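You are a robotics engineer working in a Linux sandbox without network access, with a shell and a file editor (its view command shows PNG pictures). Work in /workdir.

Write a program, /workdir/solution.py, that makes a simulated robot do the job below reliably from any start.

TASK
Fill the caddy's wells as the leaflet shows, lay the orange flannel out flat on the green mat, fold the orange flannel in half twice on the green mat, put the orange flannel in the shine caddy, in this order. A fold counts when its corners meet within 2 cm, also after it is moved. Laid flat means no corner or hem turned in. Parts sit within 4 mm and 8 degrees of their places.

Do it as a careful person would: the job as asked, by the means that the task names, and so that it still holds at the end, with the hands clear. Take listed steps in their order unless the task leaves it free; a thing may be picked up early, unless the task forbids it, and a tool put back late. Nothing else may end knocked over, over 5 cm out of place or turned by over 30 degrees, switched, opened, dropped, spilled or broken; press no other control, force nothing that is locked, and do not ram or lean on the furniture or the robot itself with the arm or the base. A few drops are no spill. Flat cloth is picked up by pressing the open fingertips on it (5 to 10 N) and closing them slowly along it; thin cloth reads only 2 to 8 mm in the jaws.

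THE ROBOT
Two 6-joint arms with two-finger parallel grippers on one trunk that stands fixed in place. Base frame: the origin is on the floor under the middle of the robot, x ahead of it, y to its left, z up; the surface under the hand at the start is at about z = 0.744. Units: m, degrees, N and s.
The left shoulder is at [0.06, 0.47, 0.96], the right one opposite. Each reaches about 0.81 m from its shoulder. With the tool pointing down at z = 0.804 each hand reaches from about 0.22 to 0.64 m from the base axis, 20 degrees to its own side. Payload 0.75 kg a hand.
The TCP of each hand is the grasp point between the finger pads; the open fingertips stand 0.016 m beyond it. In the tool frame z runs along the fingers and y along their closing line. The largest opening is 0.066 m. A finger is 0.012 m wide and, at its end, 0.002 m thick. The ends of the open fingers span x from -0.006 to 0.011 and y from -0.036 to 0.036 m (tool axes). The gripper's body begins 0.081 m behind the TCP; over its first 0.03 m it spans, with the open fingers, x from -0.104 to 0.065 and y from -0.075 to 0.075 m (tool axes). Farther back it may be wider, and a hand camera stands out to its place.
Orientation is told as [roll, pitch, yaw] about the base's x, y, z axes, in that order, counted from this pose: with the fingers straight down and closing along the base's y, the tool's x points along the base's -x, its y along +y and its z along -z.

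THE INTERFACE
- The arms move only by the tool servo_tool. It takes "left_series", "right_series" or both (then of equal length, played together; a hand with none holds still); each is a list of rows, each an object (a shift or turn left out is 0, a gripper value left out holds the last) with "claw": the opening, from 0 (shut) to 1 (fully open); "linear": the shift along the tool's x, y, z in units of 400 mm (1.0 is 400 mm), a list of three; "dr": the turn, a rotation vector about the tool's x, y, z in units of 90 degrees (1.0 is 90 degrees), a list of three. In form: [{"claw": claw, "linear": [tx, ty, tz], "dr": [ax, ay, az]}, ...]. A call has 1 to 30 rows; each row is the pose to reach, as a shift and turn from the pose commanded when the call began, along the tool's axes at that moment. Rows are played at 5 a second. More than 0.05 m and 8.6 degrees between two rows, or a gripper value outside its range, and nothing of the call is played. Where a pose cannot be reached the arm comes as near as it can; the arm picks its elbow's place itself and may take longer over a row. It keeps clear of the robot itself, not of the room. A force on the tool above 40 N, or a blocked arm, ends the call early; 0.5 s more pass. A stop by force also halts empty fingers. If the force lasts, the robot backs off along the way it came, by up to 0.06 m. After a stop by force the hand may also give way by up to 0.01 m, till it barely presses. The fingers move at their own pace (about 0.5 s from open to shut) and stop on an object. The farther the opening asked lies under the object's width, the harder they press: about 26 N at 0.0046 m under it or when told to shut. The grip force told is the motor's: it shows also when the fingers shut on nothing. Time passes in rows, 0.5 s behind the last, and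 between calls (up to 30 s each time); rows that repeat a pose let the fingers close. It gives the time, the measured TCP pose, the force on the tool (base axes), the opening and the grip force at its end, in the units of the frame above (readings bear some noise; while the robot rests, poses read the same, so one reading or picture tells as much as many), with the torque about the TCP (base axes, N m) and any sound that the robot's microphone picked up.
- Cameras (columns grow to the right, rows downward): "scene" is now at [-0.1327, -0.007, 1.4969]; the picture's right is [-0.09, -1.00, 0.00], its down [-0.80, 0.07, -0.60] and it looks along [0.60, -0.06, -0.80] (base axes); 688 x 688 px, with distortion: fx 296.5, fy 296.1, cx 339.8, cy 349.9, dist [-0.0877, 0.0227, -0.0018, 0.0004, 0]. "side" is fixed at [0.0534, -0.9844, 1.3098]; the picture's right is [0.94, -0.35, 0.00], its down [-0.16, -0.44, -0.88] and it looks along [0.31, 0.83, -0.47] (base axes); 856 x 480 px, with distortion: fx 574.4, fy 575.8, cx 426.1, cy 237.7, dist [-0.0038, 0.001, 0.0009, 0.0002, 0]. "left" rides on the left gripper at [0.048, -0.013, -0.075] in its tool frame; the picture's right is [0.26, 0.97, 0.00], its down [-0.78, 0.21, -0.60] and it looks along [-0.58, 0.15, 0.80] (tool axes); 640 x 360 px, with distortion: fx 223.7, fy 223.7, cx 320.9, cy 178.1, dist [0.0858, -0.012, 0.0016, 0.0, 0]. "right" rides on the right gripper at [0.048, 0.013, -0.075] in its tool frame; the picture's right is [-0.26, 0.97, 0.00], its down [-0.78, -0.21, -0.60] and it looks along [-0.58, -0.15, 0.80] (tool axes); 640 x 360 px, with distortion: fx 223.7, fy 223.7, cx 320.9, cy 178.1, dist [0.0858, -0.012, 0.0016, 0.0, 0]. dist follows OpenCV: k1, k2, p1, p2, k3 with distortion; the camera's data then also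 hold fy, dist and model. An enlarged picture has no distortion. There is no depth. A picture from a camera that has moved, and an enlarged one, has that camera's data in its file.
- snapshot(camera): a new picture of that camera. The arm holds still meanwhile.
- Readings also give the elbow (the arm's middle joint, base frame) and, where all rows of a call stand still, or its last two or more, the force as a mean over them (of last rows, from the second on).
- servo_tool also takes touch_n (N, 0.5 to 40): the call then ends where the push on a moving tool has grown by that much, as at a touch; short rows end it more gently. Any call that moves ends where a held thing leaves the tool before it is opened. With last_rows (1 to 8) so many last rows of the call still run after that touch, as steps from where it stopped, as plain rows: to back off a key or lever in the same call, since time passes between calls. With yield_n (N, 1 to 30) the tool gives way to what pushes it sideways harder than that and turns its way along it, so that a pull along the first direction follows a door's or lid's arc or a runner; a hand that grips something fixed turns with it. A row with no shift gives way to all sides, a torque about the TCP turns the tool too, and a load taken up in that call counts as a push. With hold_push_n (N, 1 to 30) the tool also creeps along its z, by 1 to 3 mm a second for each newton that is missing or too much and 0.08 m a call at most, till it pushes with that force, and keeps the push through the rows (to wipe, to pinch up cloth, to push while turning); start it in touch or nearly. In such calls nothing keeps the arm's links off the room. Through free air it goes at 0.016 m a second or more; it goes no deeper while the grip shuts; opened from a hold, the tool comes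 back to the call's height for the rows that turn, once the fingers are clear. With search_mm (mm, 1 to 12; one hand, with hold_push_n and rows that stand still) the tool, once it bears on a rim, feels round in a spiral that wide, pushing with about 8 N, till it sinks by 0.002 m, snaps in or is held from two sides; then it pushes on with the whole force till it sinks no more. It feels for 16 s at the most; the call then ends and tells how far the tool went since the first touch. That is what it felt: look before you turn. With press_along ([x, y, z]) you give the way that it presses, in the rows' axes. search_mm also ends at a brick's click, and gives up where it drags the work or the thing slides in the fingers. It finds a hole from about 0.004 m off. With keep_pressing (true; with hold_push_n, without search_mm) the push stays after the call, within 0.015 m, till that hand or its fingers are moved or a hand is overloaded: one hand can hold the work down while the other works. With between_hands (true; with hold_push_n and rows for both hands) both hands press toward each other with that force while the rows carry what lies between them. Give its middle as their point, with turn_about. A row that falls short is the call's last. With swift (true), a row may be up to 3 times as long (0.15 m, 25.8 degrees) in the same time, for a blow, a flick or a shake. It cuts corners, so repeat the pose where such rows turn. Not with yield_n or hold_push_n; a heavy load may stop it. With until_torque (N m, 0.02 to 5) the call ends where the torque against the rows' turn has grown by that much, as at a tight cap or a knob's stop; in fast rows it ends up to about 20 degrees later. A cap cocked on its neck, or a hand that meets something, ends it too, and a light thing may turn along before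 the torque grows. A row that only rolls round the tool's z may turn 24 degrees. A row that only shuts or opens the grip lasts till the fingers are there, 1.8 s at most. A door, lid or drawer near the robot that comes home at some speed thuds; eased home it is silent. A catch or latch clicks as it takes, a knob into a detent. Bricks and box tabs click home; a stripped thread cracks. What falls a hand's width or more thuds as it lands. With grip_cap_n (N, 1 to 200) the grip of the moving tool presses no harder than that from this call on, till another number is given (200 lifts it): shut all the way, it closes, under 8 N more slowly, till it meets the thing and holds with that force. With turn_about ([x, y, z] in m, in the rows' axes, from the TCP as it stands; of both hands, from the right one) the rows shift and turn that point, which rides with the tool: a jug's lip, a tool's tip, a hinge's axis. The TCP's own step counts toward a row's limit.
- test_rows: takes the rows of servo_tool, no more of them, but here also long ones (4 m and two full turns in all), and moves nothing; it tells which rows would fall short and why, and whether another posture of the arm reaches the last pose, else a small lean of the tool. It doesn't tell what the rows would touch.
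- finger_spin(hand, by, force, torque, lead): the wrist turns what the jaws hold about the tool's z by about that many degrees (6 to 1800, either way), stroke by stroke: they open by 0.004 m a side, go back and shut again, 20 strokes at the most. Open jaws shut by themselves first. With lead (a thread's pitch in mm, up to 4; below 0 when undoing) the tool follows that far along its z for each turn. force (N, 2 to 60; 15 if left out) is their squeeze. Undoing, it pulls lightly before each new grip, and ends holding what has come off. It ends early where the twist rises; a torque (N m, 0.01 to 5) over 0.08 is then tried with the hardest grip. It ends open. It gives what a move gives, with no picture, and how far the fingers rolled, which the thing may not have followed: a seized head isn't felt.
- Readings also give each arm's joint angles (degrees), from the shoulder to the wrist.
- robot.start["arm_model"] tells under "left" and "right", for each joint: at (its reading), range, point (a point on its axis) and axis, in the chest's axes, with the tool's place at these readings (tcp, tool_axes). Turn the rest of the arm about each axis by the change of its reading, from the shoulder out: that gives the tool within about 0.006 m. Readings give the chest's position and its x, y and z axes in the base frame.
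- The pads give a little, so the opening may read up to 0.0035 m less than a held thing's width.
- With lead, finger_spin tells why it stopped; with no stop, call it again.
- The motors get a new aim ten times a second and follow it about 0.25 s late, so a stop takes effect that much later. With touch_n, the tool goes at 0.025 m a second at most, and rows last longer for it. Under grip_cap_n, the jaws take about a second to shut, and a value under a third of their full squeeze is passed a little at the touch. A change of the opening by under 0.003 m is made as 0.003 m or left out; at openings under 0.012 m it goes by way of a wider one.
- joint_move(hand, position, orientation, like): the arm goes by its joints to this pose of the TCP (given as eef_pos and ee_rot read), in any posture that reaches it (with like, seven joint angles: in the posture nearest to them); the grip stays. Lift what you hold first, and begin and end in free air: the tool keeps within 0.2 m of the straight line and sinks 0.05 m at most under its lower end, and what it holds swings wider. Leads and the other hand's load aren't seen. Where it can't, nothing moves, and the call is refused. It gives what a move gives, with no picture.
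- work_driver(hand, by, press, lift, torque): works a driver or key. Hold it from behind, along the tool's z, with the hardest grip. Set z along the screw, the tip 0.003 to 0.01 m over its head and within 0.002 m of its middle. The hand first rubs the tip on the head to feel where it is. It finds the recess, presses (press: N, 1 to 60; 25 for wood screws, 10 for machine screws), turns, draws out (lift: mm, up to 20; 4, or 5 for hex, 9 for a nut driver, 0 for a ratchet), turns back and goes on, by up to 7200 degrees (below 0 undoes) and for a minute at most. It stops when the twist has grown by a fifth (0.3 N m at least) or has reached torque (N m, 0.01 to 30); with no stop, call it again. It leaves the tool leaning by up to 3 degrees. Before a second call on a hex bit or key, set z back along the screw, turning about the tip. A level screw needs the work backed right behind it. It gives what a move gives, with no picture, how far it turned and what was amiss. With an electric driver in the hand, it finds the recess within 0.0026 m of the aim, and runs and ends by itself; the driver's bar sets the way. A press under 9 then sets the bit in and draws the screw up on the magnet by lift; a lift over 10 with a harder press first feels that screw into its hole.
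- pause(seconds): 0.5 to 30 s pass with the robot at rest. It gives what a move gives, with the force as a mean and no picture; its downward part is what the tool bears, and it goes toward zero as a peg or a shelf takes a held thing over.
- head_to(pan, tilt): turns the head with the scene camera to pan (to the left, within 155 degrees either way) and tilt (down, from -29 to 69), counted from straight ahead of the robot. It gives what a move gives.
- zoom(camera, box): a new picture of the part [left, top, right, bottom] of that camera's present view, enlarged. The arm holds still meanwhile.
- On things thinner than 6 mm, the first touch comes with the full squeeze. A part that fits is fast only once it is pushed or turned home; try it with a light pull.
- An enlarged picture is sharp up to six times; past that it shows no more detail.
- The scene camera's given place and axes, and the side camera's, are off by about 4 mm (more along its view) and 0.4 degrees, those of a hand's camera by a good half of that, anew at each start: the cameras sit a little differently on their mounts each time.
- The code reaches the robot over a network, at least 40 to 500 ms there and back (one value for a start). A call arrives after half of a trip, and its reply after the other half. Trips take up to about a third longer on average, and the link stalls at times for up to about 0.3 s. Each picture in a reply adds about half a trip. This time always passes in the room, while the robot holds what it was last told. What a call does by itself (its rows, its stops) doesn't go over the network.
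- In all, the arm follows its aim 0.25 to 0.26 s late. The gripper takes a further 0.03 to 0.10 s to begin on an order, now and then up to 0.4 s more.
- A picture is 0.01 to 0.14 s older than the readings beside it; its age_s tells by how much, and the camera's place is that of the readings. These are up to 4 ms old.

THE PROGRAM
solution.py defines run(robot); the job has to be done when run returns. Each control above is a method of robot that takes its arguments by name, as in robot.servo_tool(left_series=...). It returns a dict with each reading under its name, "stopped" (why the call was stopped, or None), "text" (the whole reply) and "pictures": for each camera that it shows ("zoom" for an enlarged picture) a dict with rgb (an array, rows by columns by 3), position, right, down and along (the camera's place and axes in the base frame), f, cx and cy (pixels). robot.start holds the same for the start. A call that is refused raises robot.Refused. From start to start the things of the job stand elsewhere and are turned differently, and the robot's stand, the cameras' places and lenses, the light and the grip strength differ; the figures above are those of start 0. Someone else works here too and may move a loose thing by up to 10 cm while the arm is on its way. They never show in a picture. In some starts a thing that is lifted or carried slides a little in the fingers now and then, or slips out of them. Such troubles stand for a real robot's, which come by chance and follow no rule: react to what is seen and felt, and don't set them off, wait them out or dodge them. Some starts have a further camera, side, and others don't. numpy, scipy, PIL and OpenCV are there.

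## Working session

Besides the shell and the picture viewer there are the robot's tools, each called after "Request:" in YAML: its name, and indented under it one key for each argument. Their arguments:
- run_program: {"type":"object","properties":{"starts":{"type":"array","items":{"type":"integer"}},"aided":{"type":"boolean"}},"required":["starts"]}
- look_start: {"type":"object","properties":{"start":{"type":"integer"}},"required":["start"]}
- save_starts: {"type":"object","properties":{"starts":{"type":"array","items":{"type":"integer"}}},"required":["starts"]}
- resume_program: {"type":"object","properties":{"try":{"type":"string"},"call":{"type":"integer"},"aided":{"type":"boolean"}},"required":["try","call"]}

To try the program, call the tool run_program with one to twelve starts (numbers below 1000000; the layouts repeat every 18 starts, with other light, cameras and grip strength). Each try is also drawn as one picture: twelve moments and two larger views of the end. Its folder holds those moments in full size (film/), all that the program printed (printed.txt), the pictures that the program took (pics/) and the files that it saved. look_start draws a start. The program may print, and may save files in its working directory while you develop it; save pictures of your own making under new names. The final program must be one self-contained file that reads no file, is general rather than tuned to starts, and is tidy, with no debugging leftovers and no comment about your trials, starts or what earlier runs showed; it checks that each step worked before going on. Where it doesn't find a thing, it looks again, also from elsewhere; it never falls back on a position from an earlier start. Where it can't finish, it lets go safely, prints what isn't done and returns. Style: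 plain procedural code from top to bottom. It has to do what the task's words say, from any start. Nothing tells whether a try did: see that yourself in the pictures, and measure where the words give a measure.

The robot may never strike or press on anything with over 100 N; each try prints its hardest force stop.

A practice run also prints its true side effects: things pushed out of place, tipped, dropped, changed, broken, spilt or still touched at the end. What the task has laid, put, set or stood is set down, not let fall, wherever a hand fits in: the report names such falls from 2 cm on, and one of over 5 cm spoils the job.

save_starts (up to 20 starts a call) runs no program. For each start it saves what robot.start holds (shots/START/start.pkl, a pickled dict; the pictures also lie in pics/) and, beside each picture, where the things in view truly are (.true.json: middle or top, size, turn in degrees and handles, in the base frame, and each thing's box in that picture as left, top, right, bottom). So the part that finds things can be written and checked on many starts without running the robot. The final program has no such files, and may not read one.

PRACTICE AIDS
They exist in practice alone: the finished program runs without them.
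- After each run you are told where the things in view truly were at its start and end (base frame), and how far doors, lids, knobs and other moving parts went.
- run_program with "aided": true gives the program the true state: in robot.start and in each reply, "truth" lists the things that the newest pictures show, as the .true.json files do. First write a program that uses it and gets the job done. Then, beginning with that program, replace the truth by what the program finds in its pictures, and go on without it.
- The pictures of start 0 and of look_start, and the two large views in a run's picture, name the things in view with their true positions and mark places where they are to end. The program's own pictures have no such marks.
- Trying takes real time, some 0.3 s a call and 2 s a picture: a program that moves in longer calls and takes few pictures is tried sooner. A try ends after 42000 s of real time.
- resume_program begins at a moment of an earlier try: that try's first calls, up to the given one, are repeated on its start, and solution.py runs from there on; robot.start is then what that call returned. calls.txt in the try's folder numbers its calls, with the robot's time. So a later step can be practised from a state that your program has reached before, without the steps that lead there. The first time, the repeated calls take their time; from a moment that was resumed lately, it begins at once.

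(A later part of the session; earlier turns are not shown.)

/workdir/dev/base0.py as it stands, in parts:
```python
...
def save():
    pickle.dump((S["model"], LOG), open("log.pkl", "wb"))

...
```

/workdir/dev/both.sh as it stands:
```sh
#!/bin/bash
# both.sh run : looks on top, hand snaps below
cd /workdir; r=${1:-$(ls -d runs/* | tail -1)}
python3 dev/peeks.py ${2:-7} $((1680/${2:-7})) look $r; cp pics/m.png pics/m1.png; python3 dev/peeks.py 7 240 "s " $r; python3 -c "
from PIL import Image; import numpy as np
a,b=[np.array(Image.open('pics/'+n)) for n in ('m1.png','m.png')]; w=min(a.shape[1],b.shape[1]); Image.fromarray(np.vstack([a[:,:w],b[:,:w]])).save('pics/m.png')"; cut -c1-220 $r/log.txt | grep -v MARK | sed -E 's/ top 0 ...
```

```bash
cd /workdir && cat dev/35_*.py dev/50_*.py dev/dbg.py dev/e28.py dev/e22.py dev/sh.sh; cat dev/old_fold2.py
```

```text
# ---------------------------------------------------------------- seeing the flannel

FLANNEL = 0.27  # the length of its sides
FIRST_STRIPE = 0.06  # how far from a corner the first red stripe crosses each hem
CLOTH_Z = 0.745
CELL = 0.001


def map_flannel(view, low, high, cell=CELL):
    """Maps of the flannel from above, or None. Its warmth is about 1.3 where it faces the camera, less on folds."""
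    grid = level_grid(low, high, cell, CLOTH_Z)
    red, green, blue = np.moveaxis(sample(log_colours(view, 0.6), project(view, grid)), -1, 0)
    warmth = np.where(red > 0, red - blue - state["bench"][0] + state["bench"][2], 0)
    over_caddy = np.all(np.abs(to_frame(state["caddy"], grid)[..., :2] - [0.008, -0.008]) < CADDY_HALF + 0.012 + cell, -1)
    cores = patches(opened(warmth > 0.9, 3), 0.0004 / cell ** 2)
    near = cv2.distanceTransform(np.uint8(~np.any(cores, 0)), cv2.DIST_L2, 3) * cell < 0.012 if cores else False
    found = patches(near & (warmth > np.where(over_caddy, 0.9, 0.4)), 0.008 / cell ** 2)
    if not found:
        return None
    redness = red - green - 0.39 * warmth
    return {"grid": grid, "warmth": warmth, "stripes": redness - np.median(redness[found[0]]), "mask": filled(found[0])}


def outline_of(flannel):
    """The outline as evenly spaced points, anticlockwise from above."""
    rows = max(cv2.findContours(flannel["mask"].astype(np.uint8), cv2.RETR_EXTERNAL, cv2.CHAIN_APPROX_NONE)[0], key=len)
    points = gaussian_filter1d(flannel["grid"][rows[:, 0, 1], rows[:, 0, 0]], 0.8, axis=0, mode="wrap")
    if cv2.contourArea(points[:, :2].astype(np.float32), True) < 0:
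        points = points[::-1]
    points = np.r_[points, points[:1]]
    run = np.r_[0, np.cumsum(np.linalg.norm(np.diff(points, axis=0), axis=1))]
    return np.stack([np.interp(np.arange(0, run[-1], CELL), run, points[:, k]) for k in range(3)], -1)


def mapped(flannel, name, points):
    """Values of one of the flannel's maps at points."""
    cells = (np.asarray(points) - flannel["grid"][0, 0])[..., 1::-1] / CELL
    return sample(flannel[name].astype(np.float32), cells)


def fit_line(points):
    """The middle and direction of points along a line, and how far they stray from it."""
    middle = points.mean(0)
    _, spreads, directions = np.linalg.svd(points - middle, full_matrices=False)
    return middle, directions[0] * np.sign(directions[0] @ (points[-1] - points[0])), spreads[1] / len(points) ** 0.5


def first_stripe(flannel, leg, side):
    """How far along a stretch of the outline the first stripe meets it."""
    inward = side * np.cross(UP, leg[8:] - leg[:-8]) / (8 * CELL)
    redness = np.mean([mapped(flannel, "stripes", leg[4:-4] + inset * inward) for inset in (0.003, 0.005, 0.007)], 0)
    hits = np.flatnonzero((redness > 0.07) & (redness == maximum_filter1d(redness, 9)))
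    return (hits[0] + 4) * CELL if len(hits) else math.inf


def stripe_depths(flannel, start, end):
    """How far to the left of a line a stripe runs along it, near its start, its middle and its end."""
    depths = np.arange(0.018, 0.095, CELL)
    lines = start + np.linspace(0.04, 0.96, 60)[:, None, None] * (end - start) + depths[:, None] * np.cross(UP, unit(end - start))
    redness = np.median(mapped(flannel, "stripes", lines).reshape(3, 20, -1), 1)
    return depths[gaussian_filter1d(redness, 1.5, axis=1).argmax(1)]


def find_tips(flannel):
    """The points where the outline juts out, each with its two legs and how much it looks like a flat corner."""
    outline = flannel["outline"]
    bends = sum(np.arctan2(np.cross(outline - np.roll(outline, span, 0), np.roll(outline, -span, 0) - outline)[:, 2],
                           ((outline - np.roll(outline, span, 0)) * (np.roll(outline, -span, 0) - outline)).sum(1))
                for span in (4, 10, 20)) / 3
    tips = []
    for index in np.flatnonzero((bends == maximum_filter1d(bends, 41, mode="wrap")) & (bends > 0.5)):
        around = np.roll(outline, -index, 0)
        legs = [around[:85], np.r_[around[:1], around[:-85:-1]]]
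        lines = [fit_line(leg[3:40]) for leg in legs]
        inward = unit(np.cross(UP, lines[0][1] - lines[1][1]))
        angle = math.acos(np.clip(lines[0][1] @ lines[1][1], -1, 1))
        fan = np.array([around[0] + reach * turn(UP * angle * share) @ inward
                        for reach in np.arange(0.008, 0.04, 0.003) for share in np.linspace(-0.3, 0.3, 7)])
        marks = {"angle": angle, "stray": max(line[2] for line in lines), "spread": mapped(flannel, "warmth", fan).std(),
                 "first": first_stripe(flannel, legs[0], 1), "second": first_stripe(flannel, legs[1], -1)}
        stripes = np.mean([1 / (1 + ((marks[k] - FIRST_STRIPE) / 0.012) ** 2) if marks[k] < 1 else 0.25
                           for k in ("first", "second")])
        shape = 1 / (1 + (((angle - math.pi / 2) / 0.3) ** 2 + (marks["stray"] / 0.001) ** 2
                          + (marks["spread"] / 0.08) ** 2) / 4)
        half = np.clip(angle, 1.4, 2.0) / 2
        tips.append({"point": around[0], "inward": inward, "legs": [turn(UP * sign * half) @ inward for sign in (-1, 1)],
                     "corner": stripes ** 2 * (0.5 + 0.5 * shape) * 0.8 + 0.2 * shape, "marks": marks})
    return tips


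def fit_box(outline):
    """The corners where the four straight sides of an outline meet: far left, near left, near right, far right."""
    yaw = wrapped(math.radians(cv2.minAreaRect(outline[:, :2].astype(np.float32))[2]), math.pi / 2)
    local = to_frame((0, 0, yaw), outline)
    low, high = local.min(0), local.max(0)
    sides = []
    for axis, bound in ((0, high), (1, high), (0, low), (1, low)):
        share = (local[:, 1 - axis] - low[1 - axis]) / (high - low)[1 - axis]
        side = outline[(np.abs(local[:, axis] - bound[axis]) < 0.4 * (high - low)[axis]) & (np.abs(share - 0.5) < 0.36)]
        if len(side) < 10:
            return from_frame((0, 0, yaw), [[high[0], high[1], CLOTH_Z], [low[0], high[1], CLOTH_Z],
                                            [low[0], low[1], CLOTH_Z], [high[0], low[1], CLOTH_Z]])
        dx, dy, x, y = cv2.fitLine(side[:, :2].astype(np.float32) / CELL, cv2.DIST_HUBER, 0, 0.01, 0.01).ravel()
        sides.append(np.cross([x * CELL, y * CELL, 1.0], [dx, dy, 0.0]))
    meets = np.cross(sides, np.roll(sides, -1, 0))
    return np.c_[meets[:, :2] / meets[:, 2:], [CLOTH_Z] * 4]


def describe(flannel):
    flannel["outline"] = outline_of(flannel)
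    flannel["middle"] = flannel["grid"][flannel["mask"]].mean(0)
    flannel["area"] = flannel["mask"].sum() * CELL ** 2
    flannel["tips"] = find_tips(flannel)
    flannel["box"] = box = fit_box(flannel["outline"])
    flannel["sides"] = np.linalg.norm(box - np.roll(box, 1, 0), axis=1)
    flannel["gaps"] = np.linalg.norm(flannel["outline"] - box[:, None], axis=2).min(1)
    return flannel


def look_at_flannel():
    """Finds the flannel in a wide view and maps it from an enlarged one. The hands must be out of the way."""
    for attempt in range(3):
        view = scene_view()
        state["bench"] = bench_seen(view)
        rough = map_flannel(view, BENCH_LOW, BENCH_HIGH, 0.003)
        if rough is not None:
            points = rough["grid"][rough["mask"]]
            low, high = points.min(0) - 0.025, points.max(0) + 0.025
            flannel = map_flannel(scene_zoom(corners_of(np.r_[(low + high)[:2] / 2, 0], (high - low) / 2, CLOTH_Z)),
                                  low, high)
            if flannel is not None:
                return describe(flannel)
    raise Trouble("the flannel was not found")


# ---------------------------------------------------------------- laying the flannel flat

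DIAGONAL = FLANNEL * math.sqrt(2)
BEAK = 0.034  # how far inside a corner it is pinched, across its diagonal
BEAK_WIDTH = 0.04
UPRIGHT = {hand: 0 for hand in HANDS}
LEFT = np.array([0.0, 1.0, 0.0])


def work_place():
    """The frame on the mat where the flannel is laid: as near the middle between the arms as the mat allows."""
    wanted = to_frame(state["mat"], [0.39, 0.0, 0.0])
    return np.r_[from_frame(state["mat"], np.clip(wanted, -0.025, 0.025))[:2], state["mat"][2]]


def lane():
    """A point between the arms, clear of the caddy and of the bench's edge."""
    return np.array([max(state["mat"][0] - 0.08, 0.34), max(state["mat"][1] + 0.01, 0.0), MAT_Z])


def is_flat(flannel):
    return flannel["gaps"].max() < 0.009 and flannel["sides"].min() > 0.955 * FLANNEL and flannel["area"] > 0.95 * FLANNEL ** 2


def lies_on_mat(flannel):
    return np.abs(to_frame(state["mat"], flannel["box"])[:, :2]).max() < MAT_HALF


def tip_grip(hand, tip, depth=BEAK, slants=(0, 15, -15, 30, -30, 45, -45, 60, -60)):
    """A pose that raises a ridge along the middle of a tip, or as nearly along it as the arm allows, or None."""
    point = tip["point"] + depth * tip["inward"]
    if np.all(np.abs(to_frame(state["caddy"], point)[:2]) < CADDY_HALF + 0.03):
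        return None
    for slant, pitch in itertools.product(slants, (0, 12, 24)):
        facing = bearing(tip["inward"]) + math.radians(slant)
        pose = pressing(hand, point, facing, pitch) if abs(wrapped(facing - bearing(outward(hand, point)))) < 2.6 else None
        if pose is not None and apart({hand: pose, other(hand): state["goal"][other(hand)]}):
            return pose
    return None


def take(hand, tip, pose):
    """Pinches a tip, moving inward as the jaws gather the cloth. False if they stay empty."""
    approach({hand: pose})
    state["slant"][hand] = wrapped(facing_of(hand) - bearing(tip["inward"]))
    return pinch({hand: pose}, {hand: STYLE["gather"] * tip["inward"]}, BEAK_WIDTH)


def put_down(hands):
    """Stands the hands on the bench where they are and smooths out the tips that they hold."""
    for pitch in (0, 12, 24):
        poses = {hand: pressing(hand, held_point(hand), facing_of(hand), pitch)
                 or tips_at(surface_at(held_point(hand)), state["goal"][hand][1]) for hand in hands}
        if apart({**goals(HANDS), **poses}):
            break
    unpinch(poses, {hand: -STYLE["ungather"] * heading(facing_of(hand) - state["slant"][hand]) for hand in hands}, BEAK_WIDTH + 0.008, 5.0)
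    park(hands)


def trail(hand, end):
    """Lifts the held flannel till it hangs free and trails it to the left, so that a corner lies farthest behind."""
    point, start = held_point(hand), np.array([end[0], max(end[1] - 0.55, state["mat"][1] - 0.13), 0.0])
    facing = -math.pi / 2 + state["slant"][hand] if hand == "left" else math.pi / 2
    rolls = [wrapped(angle - bearing(outward(hand, place))) for angle, place in ((facing_of(hand), point), (facing, start))]
    path = []
    for share, z in ((0.0, 0.86), (0.1, 1.0), (0.3, 1.12), (0.6, 1.13), (1.0, 1.11)):
        place = at_height(point + share * (start - point), z)
        path.append(carrying(hand, place, bearing(outward(hand, place)) + rolls[0] + share * (rolls[1] - rolls[0])))
    follow({hand: path}, step=0.035)
    peek([hand], "hang")
    follow({hand: [carrying(hand, at_height(start + share * (end - start), MAT_Z + height), facing)
                   for share, height in ((0.3, 0.3), (0.58, 0.23), (0.82, 0.11), (0.93, 0.035), (1.0, 0.012))]}, step=0.025)
    peek([hand], "laid")
    return holding([hand])


def side_by_side(middle, across, span, turns, pitches=UPRIGHT):
    """Poses of both hands, span apart on a line with a bearing, each turned from it by its own angle."""
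    for least in range(0, 50, 6):
        poses = {hand: carrying(hand, middle + SIDE[hand] * span / 2 * heading(across), across + turns[hand],
                                pitches[hand] * heading(across + turns[hand]), least) for hand in HANDS}
        if apart(poses):
            break
    return poses


def follow_all(poses, step):
    follow({hand: [pair[hand] for pair in poses] for hand in poses[0]}, step=step)


def stretch():
    """Lifts what both hands hold and draws it taut. Gives the span, and the hands' turns from the line between them."""
    middle, line = (held_point("left") + held_point("right")) / 2, held_point("left") - held_point("right")
    span, across, high = np.linalg.norm(line), bearing(line), at_height(lane(), 1.03)
    turns = {hand: facing_of(hand) - across for hand in HANDS}
    follow_all([side_by_side(middle + np.array([share, share, rise]) * (high - middle),
                              across + share * wrapped(math.pi / 2 - across), span - 0.01, turns)
                 for share, rise in ((0.0, 0.2), (0.1, 0.6), (0.4, 0.95), (0.7, 1.0), (1.0, 1.0))], 0.03)
    for span in np.arange(span + 0.005, DIAGONAL, 0.015):
        go(side_by_side(high, math.pi / 2, span, turns))
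        reached = np.linalg.norm(tips_of("left") - tips_of("right"))
        log("STRETCH %.3f %.3f" % (span, reached), [opening(hand) for hand in HANDS])
        if reached < span - 0.01 or not holding(HANDS):
            break
    peek(HANDS, "hang")
    return reached, turns


def spread(end, way, length, span, turns):
    """Lays down what hangs this long from both hands, which go forward (way 1) or back (-1) and finish about end."""
    ahead = way * heading(state["mat"][2])
    follow_all([side_by_side(end - short * ahead + height * UP, state["mat"][2] + math.pi / 2, span, turns)
                 for short, height in ((length + 0.08, length + 0.03), (length, length - 0.015), (0.07, 0.055),
                                       (0.025, 0.022), (0.0, 0.012))], 0.02)
    peek(HANDS, "laid")
    return holding(HANDS)


def next_corner(point, tip):
    """How likely a tip is the corner next to the one that is pinched at a point."""
    line = at_height(point - tip["point"], 0.0)
    angle = abs(wrapped(bearing(line) - bearing(tip["inward"])))
    return (tip["corner"] + 0.02) / (1 + ((np.linalg.norm(line) - 0.242) / 0.025) ** 4 + ((angle - 0.72) / 0.35) ** 4)


def first_tip(flannel):
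    """The tip for the left hand to begin with, its grip, and whether the right hand can then take the next corner."""
    options = []
    for tip in flannel["tips"]:
        pose = tip_grip("left", tip)
        if pose is not None:
            point = tip["point"] + BEAK * tip["inward"]
            partner = max([next_corner(point, second) for second in flannel["tips"]
                           if unit(point - second["point"])[1] > 0.35 and tip_grip("right", second)], default=0.0)
            paired = min(partner, tip["corner"]) > 0.18
            options.append((tip["corner"] + paired * (1 + partner) + np.linalg.norm(tip["point"] - flannel["middle"]),
                            tip, pose, paired))
    return max(options, key=lambda option: option[0], default=(0, None, None, False))[1:]


def second_tip(flannel, least):
    """The tip for the right hand and its grip: the next corner if it shows this well, else the farthest tip."""
    point = held_point("left")
    options = [(tip, tip_grip("right", tip)) for tip in flannel["tips"] if tip["point"][1] < point[1] - 0.06]
    return max([option for option in options if option[1] is not None], default=(None, None), key=lambda option: (
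        max(next_corner(point, option[0]), least), np.linalg.norm(option[0]["point"] - point) + 0.03 * option[0]["corner"]))


def drag_over(hand, flannel, point):
    """Takes the reachable tip that is farthest from a point and trails the flannel by it."""
    for tip in sorted(flannel["tips"], key=lambda tip: -np.linalg.norm(tip["point"] - point) - 0.03 * tip["corner"]):
        pose = tip_grip(hand, tip)
        if pose is not None:
            return take(hand, tip, pose) and trail(hand, at_height(lane(), 0.0) * [1, 0, 0] + (0.33 if hand == "left" else 0.15) * LEFT)
    return False


def open_out(flannel):
    """Gets two neighbouring corners into the hands and spreads the flannel by them.

    Where none show, a trailed flannel gives opposite corners, and spread by these it lies as a triangle."""
    tip, pose, paired = first_tip(flannel)
    log("FIRST", None if tip is None else (tip["point"], tip["corner"]), paired)
    if tip is None:
        drag_over("right", flannel, np.array([0.4, -1.0, 0.0]))
        return
    end = np.array([lane()[0], 0.33 + 0.4 * lane()[1], 0.0])
    if not take("left", tip, pose) or not (paired or trail("left", end)):
        return
    if not paired and tip["corner"] < 0.4:
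        put_down(["left"])
        if not drag_over("left", seen("look drag")[0], end):
            return
    for least in (0.0 if paired else 0.3, 0.0):
        tip, pose = second_tip(seen("look held")[0], least)
        log("SECOND", None if tip is None else (tip["point"], tip["corner"], next_corner(held_point("left"), tip)))
        if tip is None or not take("right", tip, pose):
            return
        way = np.sign(np.cross(tip["inward"], held_point("right") - held_point("left"))[2])
        span, turns = stretch()
        if not holding(HANDS):
            return
        if span < 0.255:
            spread(from_frame(work_place(), [way * 0.097, 0.0, MAT_Z]), way, FLANNEL - 0.03, span, turns)
            return
        if not spread(lane() + [0.09, 0.0, 0.0], 1, DIAGONAL / 2, span, turns):
            return
        put_down(["right"])


def release():
    """Lays down whatever the hands hold and clears them away."""
    held = [hand for hand in HANDS if holding([hand]) and opening(hand) < 0.015]
    if len(held) == 1 and held_point(held[0])[2] > MAT_Z + 0.06:
        park([other(held[0])])
        trail(held[0], np.array([lane()[0], 0.33 if held[0] == "left" else 0.15, 0.0]))
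    if held:
        put_down(held)
    park(HANDS)


def lay_flat():
    state["slant"] = {hand: 0.0 for hand in HANDS}
    for count in range(STYLE["rounds"]):
        flannel = seen("look round%d" % count)[0]
        if is_flat(flannel) and not STYLE.get("again"):
            return flannel
        open_out(flannel)
        release()
    return seen("look last")[0]


import pickle, time, copy, base64, zlib
CALLS = []
VIEWS = []
MARKS = {}
BASE = [0]
_command = command
def command(name, **arguments):
    try:
        reply = _command(name, **arguments)
    except state["robot"].Refused as e:
        log("REFUSED", name, str(e)[:200]); raise
    if reply.get("truth"):
        state.setdefault("truth", {}).update({t["name"]: t for t in reply["truth"]})
    CALLS.append((name, arguments, {k: v for k, v in reply.items() if k not in ("pictures",)}))
    if reply.get("stopped"): log("STOPPED", name, str(reply["stopped"])[:150])
    return reply
def _keep(f):
    def g(*a, **k):
        v = f(*a, **k); VIEWS.append((len(CALLS), dict({k: x for k, x in v.items() if k != "rgb"}, truth=dict(state.get("truth", {}))))); return v
    return g
hand_view, scene_zoom, scene_view = _keep(hand_view), _keep(scene_zoom), _keep(scene_view)
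def log(*a):
    with np.printoptions(precision=4, suppress=True, linewidth=250), open("log.txt", "a") as f:
        print(BASE[0] + len(CALLS), "t%.0f" % state["readings"]["clock"], *a, file=f)
def thing(name):
    return state.get("truth", {}).get(name) or [t for t in state["robot"].start["truth"] if t["name"] == name][0]
def show(hand, tag=""):
    p, R = hand_pose(hand); g, G = state["goal"][hand]; r = state["readings"]
    log(tag, hand, p, "miss", np.round((p - g) * 1000, 1), np.round(np.degrees(turn_between(G, R)), 1), "F", r[hand + "_wrist_force"], "w", r[hand + "_grip_width"], r[hand + "_finger_force"])
def _plain():
    s = {k: v for k, v in state.items() if k not in ("robot", "lens", "readings")}
    s["lens"] = dict({k: v for k, v in state["lens"].items() if k not in ("rgb", "colours")}, shape=state["lens"]["rgb"].shape)
    s["readings"] = {k: v for k, v in state["readings"].items() if k not in ("pictures", "text", "truth")}
    return copy.deepcopy(s)
def mark(name):
    MARKS[name] = (BASE[0] + len(CALLS), _plain()); log("MARK", name); dump()
def restore(robot):
    n, s = pickle.loads(zlib.decompress(base64.b64decode(SAVED)))
    BASE[0] = n; state.update(s); state["robot"] = robot
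    state["lens"]["rgb"] = np.zeros(state["lens"]["shape"], np.uint8)
    log("RESTORED", robot.start.get("clock"))
def dump():
    pickle.dump((CALLS, VIEWS, _plain()), open("log.pkl", "wb")); pickle.dump(MARKS, open("marks.pkl", "wb"))
def guarded(f):
    def run(robot):
        try:
            f(robot)
        except Exception:
            import traceback
            log(traceback.format_exc()); print(traceback.format_exc()[-400:])
        dump()
    return run
def prepare(robot):
    begin(robot)
    key = tuple(round(float(v), 2) for v in (state["lens"]["f"], state["lens"]["cx"]))
    known = [v for k, v in pickle.loads(zlib.decompress(base64.b64decode(CACHE))).items() if k[-2:] == key]
    park(HANDS)
    if known:
        state.update(known[0])
        for hand in HANDS: state["goal"][hand] = hand_pose(hand)
        log("cached calibration")
    else:
        survey()
        for hand in HANDS:
            calibrate(hand); park([hand])
        mark("calibrated")
def cloth(tag=""):
    t = thing("orange flannel"); c = np.array(t["own_corners"])
    log("CLOTH", tag, t["lies_open"], t["own_corners"], "top", t["top_z"], "sides", np.linalg.norm(c - np.roll(c, 1, 0), axis=1))
    return c + np.r_[state["mat"][:2] - thing("green mat")["top"][:2], 0]
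def look(tag, centre=None, r=0.22):
    m = state["mat"] if centre is None else centre
    scene_zoom(corners_of([m[0], m[1], 0], (r, r), MAT_Z if centre is None else centre[2]))
    return cloth(tag)
STYLE = {"roll": 3, "out": 0.028, "open": 0.04, "walk": (0.32, 0.87), "push": 11, "over": 0.02, "off": 0.0, "hem": 0.046, "jaws": 0.05, "inset": 0.01, "pre": 1.5, "lower": 0.005, "way": 15, "stow": 0.03, "pitch": 10, "drag": 0.05, "tilt": 30, "gather": 0.015, "ungather": 0.025, "rounds": 4}
PEEK = set()
def pairs(c): return np.round(1000 * np.sort([np.linalg.norm(a - b) for i, a in enumerate(c) for b in c[:i]]))
def seen(tag):
    f = look_at_flannel(); VIEWS[-1][1]["tag"] = tag
    c = cloth("%s area %.3f sides %s gaps %s" % (tag, f["area"] / FLANNEL ** 2, np.round(f["sides"] * 1000), np.round(f["gaps"] * 1000))); mark(tag)
    log("PAIRS", pairs(c))
    return f, c
def peek(hands, tag):
    for hand in hands:
        if tag in ("push", "shut", "up", "laid", "opened", "swept"):
            r = state["readings"]; g = state["goal"][hand]
            log("  ", tag, hand, tips_of(hand), "miss", np.round((hand_pose(hand)[0] - g[0]) * 1000, 1), "lean %.0f" % math.degrees(math.acos(min(-g[1][2, 2], 1))), "Fz", r[hand + "_wrist_force"][2], "w", r[hand + "_grip_width"], r[hand + "_finger_force"])
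        if tag in PEEK and tag not in ("hang", "laid"): hand_view(hand, (140, 30, 500, 270)); VIEWS[-1][1]["tag"] = "s " + tag + " " + hand
    if tag in ("down", "opened") and "both" in PEEK:
        state["lens"] = state["lens"]; scene_zoom(corners_of([0.38, 0, 0], (0.01, 0.01), MAT_Z)); cloth(tag)
    if tag in PEEK and tag in ("hang", "laid"):
        m = np.mean([tips_of(h) for h in hands], 0); m[2] = (m[2] + MAT_Z) / 2
        scene_zoom(corners_of([m[0], m[1], 0], (0.2, 0.2), m[2])); VIEWS[-1][1]["tag"] = "look " + tag; cloth(tag)

@guarded
def run(robot):
    restore(robot)
    f, c = seen("look")
    PEEK.update(["push", "up", "hang", "laid", "both"])
    assert second_fold(f); park(HANDS)
    f, c = seen("look fold2")

@guarded
def run(robot):
    restore(robot)
    f, c = seen("look")
    PEEK.update(["up", "hang"])
    assert first_fold(f); park(HANDS)
    f, c = seen("look fold1")
    PEEK.update(["push"])
    assert second_fold(f); park(HANDS)
    f, c = seen("look fold2")
#!/bin/bash
# sh.sh [cols] [exclude] : montage and log of the last run
cd /workdir; R=$(ls -d runs/* | tail -1); dev/both.sh $R ${1:-6} >/dev/null; grep -v -E "REFUSED|File|~|CLOTH  0|MARK|RESTORED${2:+|$2}" $R/log.txt | sed -E 's/ top [01].*//; s/area.*sides//; s/^[0-9]+ t[0-9]+ +//; s/0\.([0-9])/.\1/g; s/  +/ /g'


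# ---------------------------------------------------------------- folding

RIDGE_WIDTH = 0.044


def far_hand():
    """The hand that takes the far end of the second fold: the one on whose side the mat lies."""
    return "left" if state["mat"][1] > 0 else "right"


def second_way():
    """The direction in which the flannel lies from its second fold."""
    return -SIDE[far_hand()] * math.radians(50)


def fold_place(x, y, way, width):
    """The point nearest to x and y where the middle of a fold can lie, with the cloth on the mat in a direction from it."""
    cloth = corners_of(np.r_[FLANNEL / 4 * heading(way - state["mat"][2])[:2], way - state["mat"][2]], (FLANNEL / 4, width / 2), 0.0)
    local = np.clip(to_frame(state["mat"], [x, y, 0.0]), 0.012 - MAT_HALF - cloth.min(0), MAT_HALF - 0.012 - cloth.max(0))
    return from_frame(state["mat"], at_height(local, MAT_Z))


def tilted(hand, point, facing, lean, tilt):
    """A pose with a lean and as much of a further tilt as leaves the wrist bent."""
    for share in np.linspace(1, 0, 11):
        pose = carrying(hand, point, facing, lean + share * tilt)
        joints = np.degrees(readings_for(hand, *pose))
        if abs(joints[3]) < 80 and joints[4] > 18 and abs(joints[5]) < 150:
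            break
    return pose


def lay_doubled(end, way):
    """Lifts the ridge that both hands hold till the flannel hangs doubled, and lays it down with the fold at end.

    The hands come toward the robot and tip the hanging halves backward, so that no hem gets turned under."""
    middle, line = (held_point("left") + held_point("right")) / 2, held_point("left") - held_point("right")
    span, first = np.linalg.norm(line[:2]), bearing(line)
    grips = {hand: attitude(turn(-UP * first) @ state["goal"][hand][1]) for hand in HANDS}
    ahead, last = heading(way), way + math.pi / 2

    def poses_at(point, across, tilt):
        return {hand: tilted(hand, point + SIDE[hand] * span / 2 * heading(across), across + facing,
                             turn(UP * across) @ np.degrees(lean), tilt * heading(across - math.pi / 2))
                for hand, (facing, lean) in grips.items()}

    drag, tilt = STYLE["drag"], STYLE["tilt"]
    start = end + (0.18 + drag) * ahead + 0.155 * UP
    follow_both([poses_at(at_height(middle + share * (start - middle), start[2]), first + share * wrapped(last - first),
                          share * tilt) for share in np.linspace(0, 1, 5)], 0.02)
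    peek(HANDS, "hang")
    follow_both([poses_at(end + short * ahead + height * UP, last, tilt) for short, height in
                 ((0.1 + drag, 0.11), (0.04 + drag, 0.06), (drag, 0.03), (0.0, 0.012))], 0.016)
    peek(HANDS, "laid")
    held = holding(HANDS)
    set_jaws({hand: 0.02 for hand in HANDS}, 3)
    poses = goals(HANDS)
    follow_both([{hand: shifted(poses[hand], -back * ahead + up * UP) for hand in HANDS}
                 for back, up in ((0.022, 0.012), (0.03, 0.09))], 0.012)
    return held


def in_place():
    return {hand: np.zeros(3) for hand in HANDS}


def first_fold(flannel):
    """Lifts the flat flannel by both ends of its middle line and lays it down doubled, the fold toward the robot."""
    box = flannel["box"]
    ends = {"left": (box[0] + box[1]) / 2, "right": (box[2] + box[3]) / 2}
    across = level(ends["left"] - ends["right"])
    poses = {hand: pressing(hand, ends[hand] - 0.022 * SIDE[hand] * across, bearing(-SIDE[hand] * across), 14)
             for hand in HANDS}
    approach(poses)
    way = state["mat"][2]
    return pinch(poses, in_place(), RIDGE_WIDTH) and lay_doubled(fold_place(0.33, 0.05 * SIDE[far_hand()], way, FLANNEL), way)


def second_fold(flannel):
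    """Raises a ridge of both layers across the doubled flannel, lifts it by both ends and lays it down."""
    box, far, near = flannel["box"], far_hand(), other(far_hand())
    closed, hems = (box[1] + box[2]) / 2, (box[0] + box[3]) / 2
    ahead = level(hems - closed)
    poses = {far: pressing(far, hems - 0.02 * ahead, bearing(ahead)), near: pressing(near, closed + 0.02 * ahead, bearing(ahead), 34)}
    approach({far: poses[far], near: shifted(poses[near], -0.03 * ahead)})
    return (pinch(poses, in_place(), RIDGE_WIDTH, STYLE["push"])
            and lay_doubled(fold_place(0.35, 0.05 * SIDE[far], second_way(), FLANNEL / 2), second_way()))
```

```bash
cd /workdir && cat dev/25_hands.py; sed -n 1,150p dev/20_survey.py | head -120
```

```text
# ---------------------------------------------------------------- placing the fingertips

FINGERTIP = np.array([0.003, 0.0, TIP])  # midway between the ends of the fingers, in tool axes
# Points that enclose the gripper's body, the housing on its front and the camera on its back, in tool axes.
HAND_HULL = np.array([[x, y, z] for x in (-0.035, 0.035) for y in (-0.075, 0.075) for z in (-0.075, -0.15)]
                     + [[x, y, z] for x, z in ((-0.104, -0.081), (-0.13, -0.11), (-0.11, -0.15), (0.068, -0.06))
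                        for y in (-0.028, 0.028)])


def tips_at(point, axes):
    return point - axes @ FINGERTIP, axes


def tips_of(hand):
    position, axes = hand_pose(hand)
    return position + axes @ FINGERTIP


def shifted(pose, shift):
    return pose[0] + shift, pose[1]


def level(vector):
    return unit(at_height(vector, 0.0))


def other(hand):
    return HANDS[hand == "left"]


def surface_at(points):
    """The points on the bench, the mat or the caddy under or over these."""
    points = np.array(points, float)
    in_caddy = to_frame(state["caddy"], points)[..., :2]
    on_mat = np.all(np.abs(to_frame(state["mat"], points)[..., :2]) < MAT_HALF + 0.01, -1)
    points[..., 2] = np.where(np.all(np.abs(in_caddy) < CADDY_HALF, -1),
                              np.where(in_caddy[..., 0] < DECK_BACK, DECK_Z, TRAY_Z), np.where(on_mat, MAT_Z, BENCH_Z))
    return points


def is_free(hand, position, axes, width=0.05):
    """Whether a pose is within reach, with a little to spare, and clear of bench, robot's stand and leaflet."""
    if not within_reach(hand, position + 0.012 * outward(hand, position) - 0.01 * UP, axes):
        return False
    fingers = [[x * (0.008 + 0.3 * rise), y * (width / 2 + 0.004 + 0.55 * rise), TIP - rise]
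               for rise in np.arange(0.036, 0.08, 0.006) for x in (1, -1) for y in (1, -1)]
    shape = np.r_[HAND_HULL, fingers]
    aim = motor_aim(hand, readings_for(hand, position, axes), 0.0)
    hull = position + shape @ axes.T
    both = np.r_[hull, aim[0] + shape @ aim[1].T]
    beyond = to_frame(state["mat"], hull)[:, 0] - MAT_HALF - 0.5 * (hull[:, 2] - BENCH_Z)
    return bool(hull[:, 2].min() > MAT_Z + 0.006 and not np.any((both[:, 0] < PLATFORM_X) & (both[:, 2] < PLATFORM_Z + 0.005))
                and not np.any((beyond > 0) & (hull[:, 2] < 1.03) & (hull[:, 1] < state["mat"][1] + 0.13)))


def leaning(hand, point, facing, toward, leans, tilt=np.zeros(3)):
    """The first free pose with the fingertips at a point, among those that lean toward a direction by these degrees."""
    for lean in leans:
        pose = tips_at(point, tool_axes(facing, np.radians(lean * toward + tilt)))
        if is_free(hand, *pose):
            return pose
    return None


def carrying(hand, point, facing, tilt=np.zeros(3), least=0):
    """A free pose with the fingertips at a point, or as near it as there is one, leaning no more than it must."""
    home = at_height(SHOULDER[hand] + 0.35 * heading(-0.7 * SIDE[hand]), max(point[2], 0.9))
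    for share in np.linspace(0, 1, 41):
        place = point + share * (home - point)
        pose = (leaning(hand, place, facing, outward(hand, place), range(least, 75, 2), tilt)
                or leaning(hand, place, facing, -heading(0), range(3, 31, 3), tilt))
        if pose is not None:
            return pose
    raise Trouble("a place is out of reach")


def apart(poses):
    """Whether the two hands are clear of each other in these poses."""
    hulls = [poses[hand][0] + HAND_HULL @ poses[hand][1].T for hand in HANDS]
    ways = np.array([heading(angle) + slope * UP for angle in np.arange(0, 6.3, 0.1) for slope in (-0.4, -0.2, 0, 0.2, 0.4)]).T
    return bool(np.any((hulls[0] @ ways).min(0) > (hulls[1] @ ways).max(0)))


def go(poses, shift=np.zeros(3), **options):
    return follow({hand: [shifted(pose, shift)] for hand, pose in poses.items()}, **options)


def goals(hands):
    return {hand: state["goal"][hand] for hand in hands}


def approach(poses, height=0.07):
    """Brings hands from where they are to a height over their poses, keeping well above the bench."""
    paths = {}
    for hand, pose in poses.items():
        above = shifted(pose, height * UP)
        on_way = blend(hand, state["goal"][hand], above, 0.6, True)
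        paths[hand] = [(at_height(on_way[0], max(on_way[0][2], 0.93)), on_way[1]), above]
    follow(paths, step=0.045, swing=True)


def push_down(hands, push):
    """The options of a call in which the hands press straight down."""
    down = np.zeros(3)
    for hand in hands:
        high, low = (pose_of(hand, readings_for(hand, *shifted(state["goal"][hand], z * UP))) for z in (0.0, -0.01))
        down += unit(low[0] - high[0]) @ state["aim"][hand][1]
    return {"hold_push_n": push, "press_along": unit(down).tolist()}


def pitched(facing, pitch):
    return tool_axes(facing, pitch * heading(facing))


def facing_of(hand):
    return attitude(state["goal"][hand][1])[0]


def held_point(hand):
    position, axes = state["goal"][hand]
    return position + axes @ FINGERTIP

# ---------------------------------------------------------------- the mat and the caddy

BENCH_Z, MAT_Z, TRAY_Z, DECK_Z, WALL_Z = 0.740, 0.744, 0.746, 0.759, 0.770
MAT_HALF = 0.18
CADDY_HALF = np.array([0.1475, 0.125])
DECK_BACK = -0.06  # where the deck with the wells meets the tray, along the caddy
WELLS = np.array([[-0.1025, 0.083], [-0.1025, 0.020], [-0.1025, -0.037], [-0.1025, -0.095]])
WELL_RADII = np.array([0.029, 0.015, 0.023, 0.0175])
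BENCH_LOW, BENCH_HIGH = (0.17, -0.75), (0.85, 0.80)  # the part of the bench that is searched


def log_colours(view, blur=0.8):
    return np.log(cv2.GaussianBlur(view["rgb"].astype(np.float32), (0, 0), blur) + 6)


def patches(mask, smallest):
    """The connected parts of a mask, largest first."""
    count, labels, stats, _ = cv2.connectedComponentsWithStats(mask.astype(np.uint8), connectivity=4)
    order = sorted(range(1, count), key=lambda k: -stats[k, cv2.CC_STAT_AREA])
    return [labels == k for k in order if stats[k, cv2.CC_STAT_AREA] >= smallest]


def opened(mask, size):
    kernel = cv2.getStructuringElement(cv2.MORPH_ELLIPSE, (size, size))
    return cv2.morphologyEx(mask.astype(np.uint8), cv2.MORPH_OPEN, kernel) > 0


def filled(mask):
    outlines, _ = cv2.findContours(mask.astype(np.uint8), cv2.RETR_EXTERNAL, cv2.CHAIN_APPROX_SIMPLE)
    return cv2.drawContours(np.zeros(mask.shape, np.uint8), outlines, -1, 1, cv2.FILLED) > 0


def bench_colour(colours):
    """The most common pale, nearly grey colour among these."""
    colours = colours.reshape(-1, 3)
    grey = colours[(np.ptp(colours, axis=1) < 0.3) & (colours.mean(1) > np.median(colours.mean(1)) - 0.1)]
    return np.median(grey, axis=0)


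def bench_seen(view):
    """The colour of the grey bench in a wide view."""
    pixels = project(view, level_grid((PLATFORM_X + 0.06, BENCH_LOW[1]), BENCH_HIGH, 0.005, BENCH_Z).reshape(-1, 3))
    return bench_colour(sample(log_colours(view), pixels[sample(free_of_fingers(view), pixels) > 0.99]))


def spot_mat(view):
    """The rough frame of the mat: a dark green square of the right size, whose near edge may be hidden."""
    cell = 0.003
    grid = level_grid(BENCH_LOW, BENCH_HIGH, cell, MAT_Z)
    colours = sample(log_colours(view), project(view, grid))
    tint = colours - bench_colour(colours)
    green = tint[..., 1] - (tint[..., 0] + tint[..., 2]) / 2
    for patch in patches(opened((tint.mean(-1) < -0.25) & (green > 0.045), 5), 0.05 / cell ** 2):
        points = grid[patch]
        yaw = wrapped(math.radians(cv2.minAreaRect(points[:, :2].astype(np.float32))[2]), math.pi / 2)
        low, high = np.percentile(to_frame((0, 0, yaw), points), [0.5, 99.5], axis=0)
        if abs(high[1] - low[1] - 2 * MAT_HALF) < 0.04:
            middle = from_frame((0, 0, yaw), [high[0] - MAT_HALF, (low[1] + high[1]) / 2, 0])
            return np.array([middle[0], middle[1], yaw])
    return None


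def spot_caddy(view, mat):
    """The rough frame of the caddy: a wooden oblong of the right size beside the mat. Its near edge may be hidden."""
    cell = 0.003
    grid = level_grid(BENCH_LOW, BENCH_HIGH, cell, DECK_Z)
    colours = sample(log_colours(view), project(view, grid))
    tint = colours - bench_colour(colours)
    wood = np.where((tint[..., 0] - tint[..., 1] > 0.15) & (tint[..., 0] - tint[..., 2] < 1.0), 1.0, -1.0)
    wood = np.float32(wood * (grid[..., 0] > hidden_before(view)))
    best, found = 0.4, None
    for yaw in np.radians(np.arange(-30, 31, 2)):
        offsets = level_grid((-70 * cell,) * 2, (70.5 * cell,) * 2, cell, 0.0)
        beyond = (np.abs(to_frame((0, 0, yaw), offsets)[..., :2]) - CADDY_HALF - (0.011, 0.008)).max(-1)
        pattern = (-np.sign(beyond) * (np.abs(beyond) < 0.015)).astype(np.float32)
        scores = cv2.filter2D(wood, -1, pattern / np.abs(pattern).sum(), borderType=cv2.BORDER_CONSTANT)
        scores *= np.linalg.norm(grid[..., :2] - mat[:2], axis=-1) < 0.47
        if scores.max() > best:
            best, found = scores.max(), np.r_[grid.reshape(-1, 3)[scores.argmax(), :2], yaw]
    return found


def box_outline(view, frame, half, top, count):
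    """Points and outward normals, in its frame, along the outline that a low box shows against the bench."""
    eye = to_frame(frame, view["position"])
    points, normals = [], []
    for axis, sign in ((0, 1), (0, -1), (1, 1), (1, -1)):
        side = np.zeros((count, 3))
        side[:, axis] = sign * half[axis]
        side[:, 1 - axis] = np.linspace(-0.94, 0.94, count) * half[1 - axis]
        side[:, 2] = BENCH_Z if sign * eye[axis] > half[axis] else top(side)
        points.append(side)
        normals.append(np.tile(sign * np.eye(3)[axis], (count, 1)))
    return np.concatenate(points), np.concatenate(normals)


def ring(radius, count):
    normals = np.array([heading(angle) for angle in np.linspace(0, 2 * math.pi, count, endpoint=False)])
    return radius * normals, normals


def well_outlines(numbers):
    rings = [ring(WELL_RADII[k], 28) for k in numbers]
    return (np.concatenate([points + np.r_[WELLS[k], DECK_Z] for k, (points, _) in zip(numbers, rings)]),
            np.concatenate([normals for _, normals in rings]))


# Points that enclose a finger, in tool axes, with y counted outward from its gripping face.
FINGER = np.array([[0.0095, -0.0015, 0.017], [-0.003, -0.0015, 0.017], [0.0095, 0.004, 0.017], [0.019, 0.026, -0.030],
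                   [0.027, 0.025, -0.046], [0.025, 0.026, -0.058], [0.024, -0.001, -0.050], [-0.024, -0.001, -0.056],
                   [-0.024, 0.045, -0.060], [0.010, 0.045, -0.060]])


def free_of_fingers(view):
    """A mask of the pixels that the camera's own hand does not cover."""
    mask = np.ones(view["rgb"].shape[:2], np.float32)
    mask[:2], mask[-2:], mask[:, :2], mask[:, -2:] = 0, 0, 0, 0
    if "hand" in view:
        for sign in (1, -1):
```

View /workdir/pics/m.png

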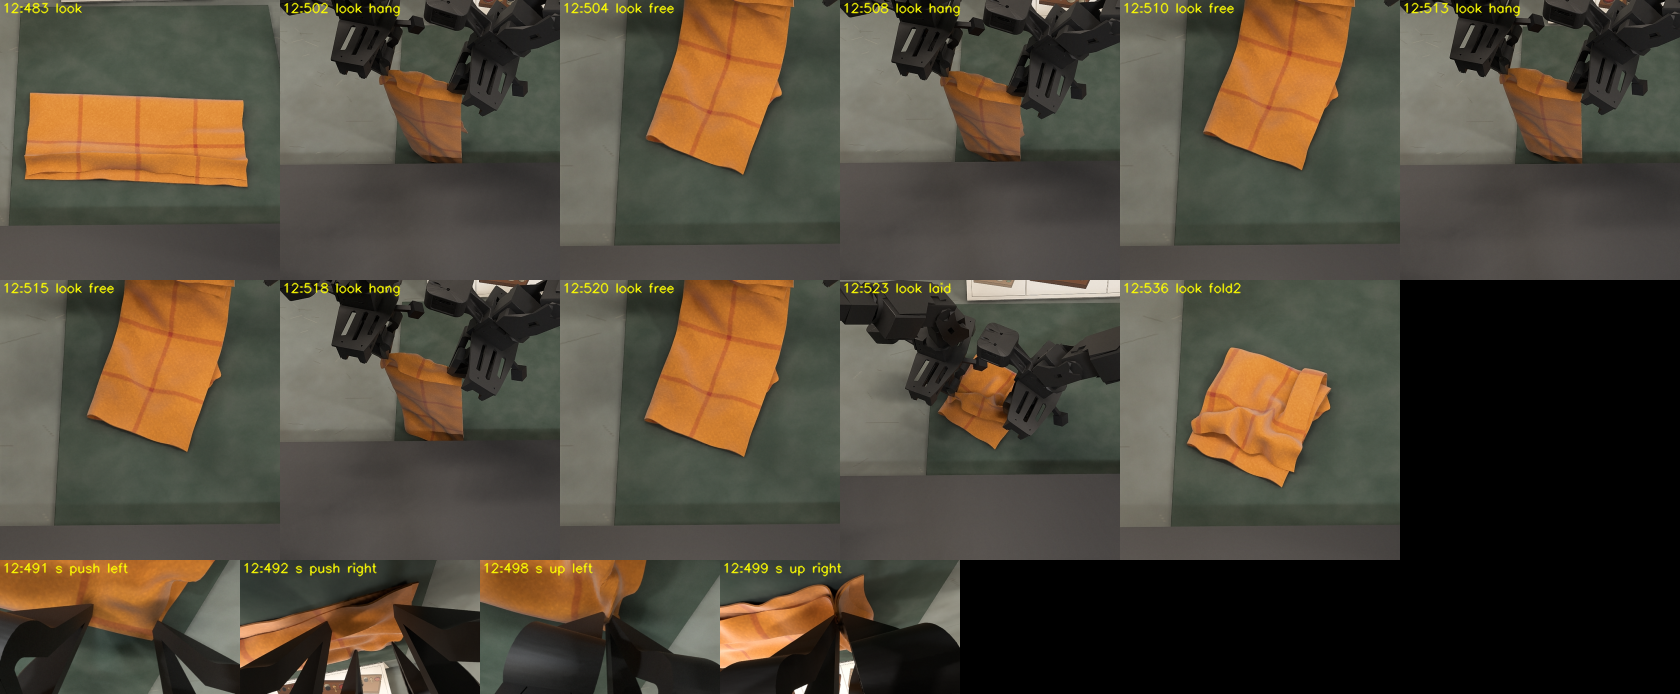

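```bash
cd /workdir && for r in runs/0{1,2,3,4}*; do if grep -q -E "fold" $r/log.txt 2>/dev/null; then echo $r; grep -E "CLOTH.*fold|PAIRS" $r/log.txt | sed -E 's/area.*gaps//; s/ top .*//; s/0\.([0-9])/.\1/g' | tail -4 | cut -c1-220; fi; done 2>/dev/null | head -90; ls runs/054_start12 runs/054_start12/pics | head -40
```

```text
runs/010_start12
75 t140 CLOTH fold1  [ 3. 10.  3.  3.] .51 [[.325, .078, .767], [.255, -.174, .754], [.25, -.186, .754], [.29, .08, .745]]
runs/011_start12
74 t145 CLOTH fold1  [6. 9. 1. 1.] .53 [[.305, .083, .769], [.271, -.18, .753], [.252, -.182, .753], [.268, .084, .745]]
runs/012_start12
74 t142 CLOTH fold1  [ 2. 11.  2.  1.] .5 [[.272, .08, .773], [.252, -.179, .755], [.261, -.189, .749], [.262, .077, .745]]
runs/015_start12
79 t144 CLOTH look fold1  [1. 8. 6. 0.] .5 [[.321, .082, .752], [.306, -.192, .75], [.305, -.191, .757], [.32, .074, .754]]
79 t144 PAIRS [  7.   8. 265. 266. 274. 274.]
101 t181 CLOTH look fold2  [26. 21. 24. 15.] .3 [[.378, .049, .751], [.429, -.034, .745], [.33, -.001, .745], [.317, .003, .768]]
101 t181 PAIRS [ 27.  70.  78.  98. 104. 120.]
runs/017_start12
81 t144 PAIRS [  7.   8. 265. 266. 274. 274.]
106 t184 CLOTH look fold2  [ 3. 10. 10.  3.] .25 [[.36, -.013, .766], [.351, -.013, .754], [.357, -.03, .746], [.388, -.007, .748]]
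106 t184 PAIRS [15. 20. 26. 34. 38. 39.]
131 t228 PAIRS [20. 21. 24. 24. 33. 36.]
runs/018_start12
81 t144 PAIRS [  7.   8. 265. 266. 274. 274.]
147 t252 CLOTH look fold2  [14.  4.  2.  3.] .28 [[.308, -.016, .748], [.323, -.031, .745], [.36, -.067, .745], [.317, -.033, .751]]
147 t252 PAIRS [ 9. 19. 21. 52. 55. 73.]
runs/019_start12
81 t144 PAIRS [  7.   8. 265. 266. 274. 274.]
100 t179 CLOTH look fold2  [1. 2. 4. 1.] .27 [[.322, .094, .749], [.378, .056, .77], [.324, .125, .741], [.323, .089, .754]]
100 t179 PAIRS [ 7. 32. 38. 66. 71. 92.]
runs/020_start12
81 t144 PAIRS [  7.   8. 265. 266. 274. 274.]
107 t196 CLOTH look fold2  [ 6.  0. 24. 39.] .31 [[.326, .062, .753], [.366, -.164, .751], [.309, -.052, .747], [.264, -.053, .745]]
107 t196 PAIRS [ 45. 115. 126. 131. 151. 230.]
runs/021_start12
81 t144 PAIRS [  7.   8. 265. 266. 274. 274.]
110 t202 CLOTH look fold2  [ 6. 10. 22.  2.] .3 [[.358, .024, .745], [.388, .025, .745], [.333, -.023, .745], [.322, -.011, .759]]
110 t202 PAIRS [21. 30. 52. 53. 73. 76.]
runs/022_start12
81 t144 PAIRS [  7.   8. 265. 266. 274. 274.]
110 t210 CLOTH look fold2  [ 4. 21.  6. 16.] .25 [[.398, .024, .748], [.428, .011, .745], [.42, .0, .745], [.399, .015, .749]]
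110 t210 PAIRS [ 9. 14. 26. 30. 33. 33.]
runs/023_start12
72 t148 PAIRS [  3.  16. 266. 266. 268. 268.]
115 t232 CLOTH look fold2  [ 0.  6.  1. 22.] .29 [[.465, -.115, .754], [.447, -.154, .746], [.448, -.152, .745], [.433, -.149, .746]]
115 t232 PAIRS [ 2. 15. 15. 42. 44. 47.]
135 t277 PAIRS [ 37.  37.  47. 201. 221. 223.]
runs/035_start12
411 t729 CLOTH look fold1  [2. 5. 2. 7.] .52 [[.455, .084, .749], [.46, .077, .75], [.444, -.199, .749], [.455, -.188, .748]]
411 t729 PAIRS [  9.  16. 265. 272. 276. 283.]
452 t815 CLOTH look fold2  [9. 4. 7. 1.] .28 [[.507, -.098, .747], [.5, -.097, .752], [.483, -.09, .747], [.492, -.088, .745]]
452 t815 PAIRS [ 9.  9. 14. 18. 19. 25.]
runs/036_start12
413 t729 PAIRS [  9.  16. 265. 272. 276. 283.]
455 t823 CLOTH look fold2  [26.  0.  2.  6.] .29 [[.478, .011, .748], [.468, -.031, .754], [.469, -.037, .748], [.472, -.033, .748]]
455 t823 PAIRS [ 5.  7.  9. 44. 44. 49.]
474 t862 PAIRS [ 5.  9. 11. 35. 38. 43.]
runs/039_start12
390 t678 PAIRS [271. 272. 275. 275. 385. 388.]
403 t701 CLOTH look fold1  [26.  2.  7. 13.] .16 [[.272, .602, 1.04], [.25, .645, .825], [.393, .541, .75], [.343, .668, .813]]
403 t701 PAIRS [ 97. 150. 192. 220. 247. 320.]
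runs/040_start12
390 t678 PAIRS [271. 272. 275. 275. 385. 388.]
426 t748 CLOTH look fold1  [10. 36. 10.  0.] .52 [[.308, .057, .747], [.302, .008, .75], [.503, -.182, .749], [.446, -.148, .759]]
426 t748 PAIRS [ 49.  67. 212. 247. 277. 308.]
runs/041_start12
390 t678 PAIRS [271. 272. 275. 275. 385. 388.]
426 t746 CLOTH look fold1  [5. 4. 5. 2.] .5 [[.326, .021, .749], [.328, .036, .749], [.454, -.21, .751], [.459, -.204, .75]]
426 t746 PAIRS [  8.  15. 261. 264. 273. 276.]
runs/042_start12
411 t724 CLOTH look fold1  [ 1.  2.  0. 12.] .53 [[.452, .091, .748], [.446, .083, .751], [.441, -.194, .749], [.469, -.18, .748]]
411 t724 PAIRS [ 10.  31. 264. 272. 277. 285.]
436 t782 CLOTH look fold2  [12.  5. 12.  2.] .29 [[.49, -.022, .752], [.474, -.026, .753], [.467, -.012, .745], [.482, -.02, .745]]
436 t782 PAIRS [11. 13. 17. 17. 18. 26.]
runs/043_start12
390 t678 PAIRS [271. 272. 275. 275. 385. 388.]
418 t728 CLOTH look fold1  [2. 1. 4. 0.] .5 [[.314, .078, .749], [.314, .082, .745], [.307, -.196, .745], [.31, -.196, .748]]
418 t728 PAIRS [  4.   6. 274. 274. 278. 278.]
runs/045_start12
390 t678 PAIRS [271. 272. 275. 275. 385. 388.]
417 t726 CLOTH look fold1  [7. 2. 3. 2.] .54 [[.312, .073, .747], [.298, .083, .747], [.272, -.192, .748], [.306, -.196, .747]]
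417 t726 PAIRS [ 17.  34. 268. 269. 276. 279.]
runs/046_start12
423 t726 CLOTH look fold1  [7. 1. 7. 1.] .45 [[.321, .076, .747], [.309, .079, .747], [.31, -.194, .746], [.314, -.196, .747]]
423 t726 PAIRS [  5.  12. 270. 272. 273. 275.]
runs/047_start12
424 t731 CLOTH look fold1  [0. 4. 5. 1.] .46 [[.324, .078, .747], [.319, .082, .746], [.309, -.194, .747], [.311, -.196, .747]]
424 t731 PAIRS [  3.   6. 272. 274. 276. 278.]
runs/048_start12
424 t731 CLOTH look fold1  [7. 4. 1. 5.] .47 [[.289, .075, .745], [.309, .079, .747], [.283, -.19, .745], [.28, -.194, .746]]
424 t731 PAIRS [  5.  20. 265. 269. 270. 275.]
runs/049_start12
424 t731 CLOTH look fold1  [1. 3. 1. 0.] .47 [[.289, .074, .747], [.284, .078, .745], [.27, -.196, .747], [.278, -.196, .749]]
424 t731 PAIRS [  7.   8. 270. 271. 274. 274.]
runs/054_start12:
calls.txt
film
film.png
log.pkl
log.txt
marks.pkl
pics
printed.txt
solution.py

runs/054_start12/pics:
481_zoom.json
481_zoom.png
482_scene.json
482_scene.png
483_zoom.json
483_zoom.png
491_zoom.json
491_zoom.png
492_zoom.json
492_zoom.png
498_zoom.json
498_zoom.png
499_zoom.json
499_zoom.png
502_zoom.json
502_zoom.png
504_zoom.json
504_zoom.png
508_zoom.json
508_zoom.png
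510_zoom.json
510_zoom.png
513_zoom.json
513_zoom.png
515_zoom.json
515_zoom.png
518_zoom.json
518_zoom.png
```

```bash
cd /workdir && python3 -c "
from PIL import Image
import glob
a=Image.open('runs/054_start12/pics/483_zoom.png'); print(a.size)
b=Image.open(sorted(glob.glob('runs/054_start12/pics/*zoom.png'))[-1]); print(b.size)
W=a.size[0]
a=a.crop((0,int(W*.27),W,int(W*.73))).resize((1500,690),Image.LANCZOS)
b=b.crop((int(W*.15),int(W*.2),int(W*.85),int(W*.8))).resize((800,690),Image.LANCZOS)
m=Image.new('RGB',(2300,690)); m.paste(a,(0,0)); m.paste(b,(1500,0)); m.resize((1840,552)).save('pics/m.png')
"
```

```text
(688, 688)
(688, 688)
```

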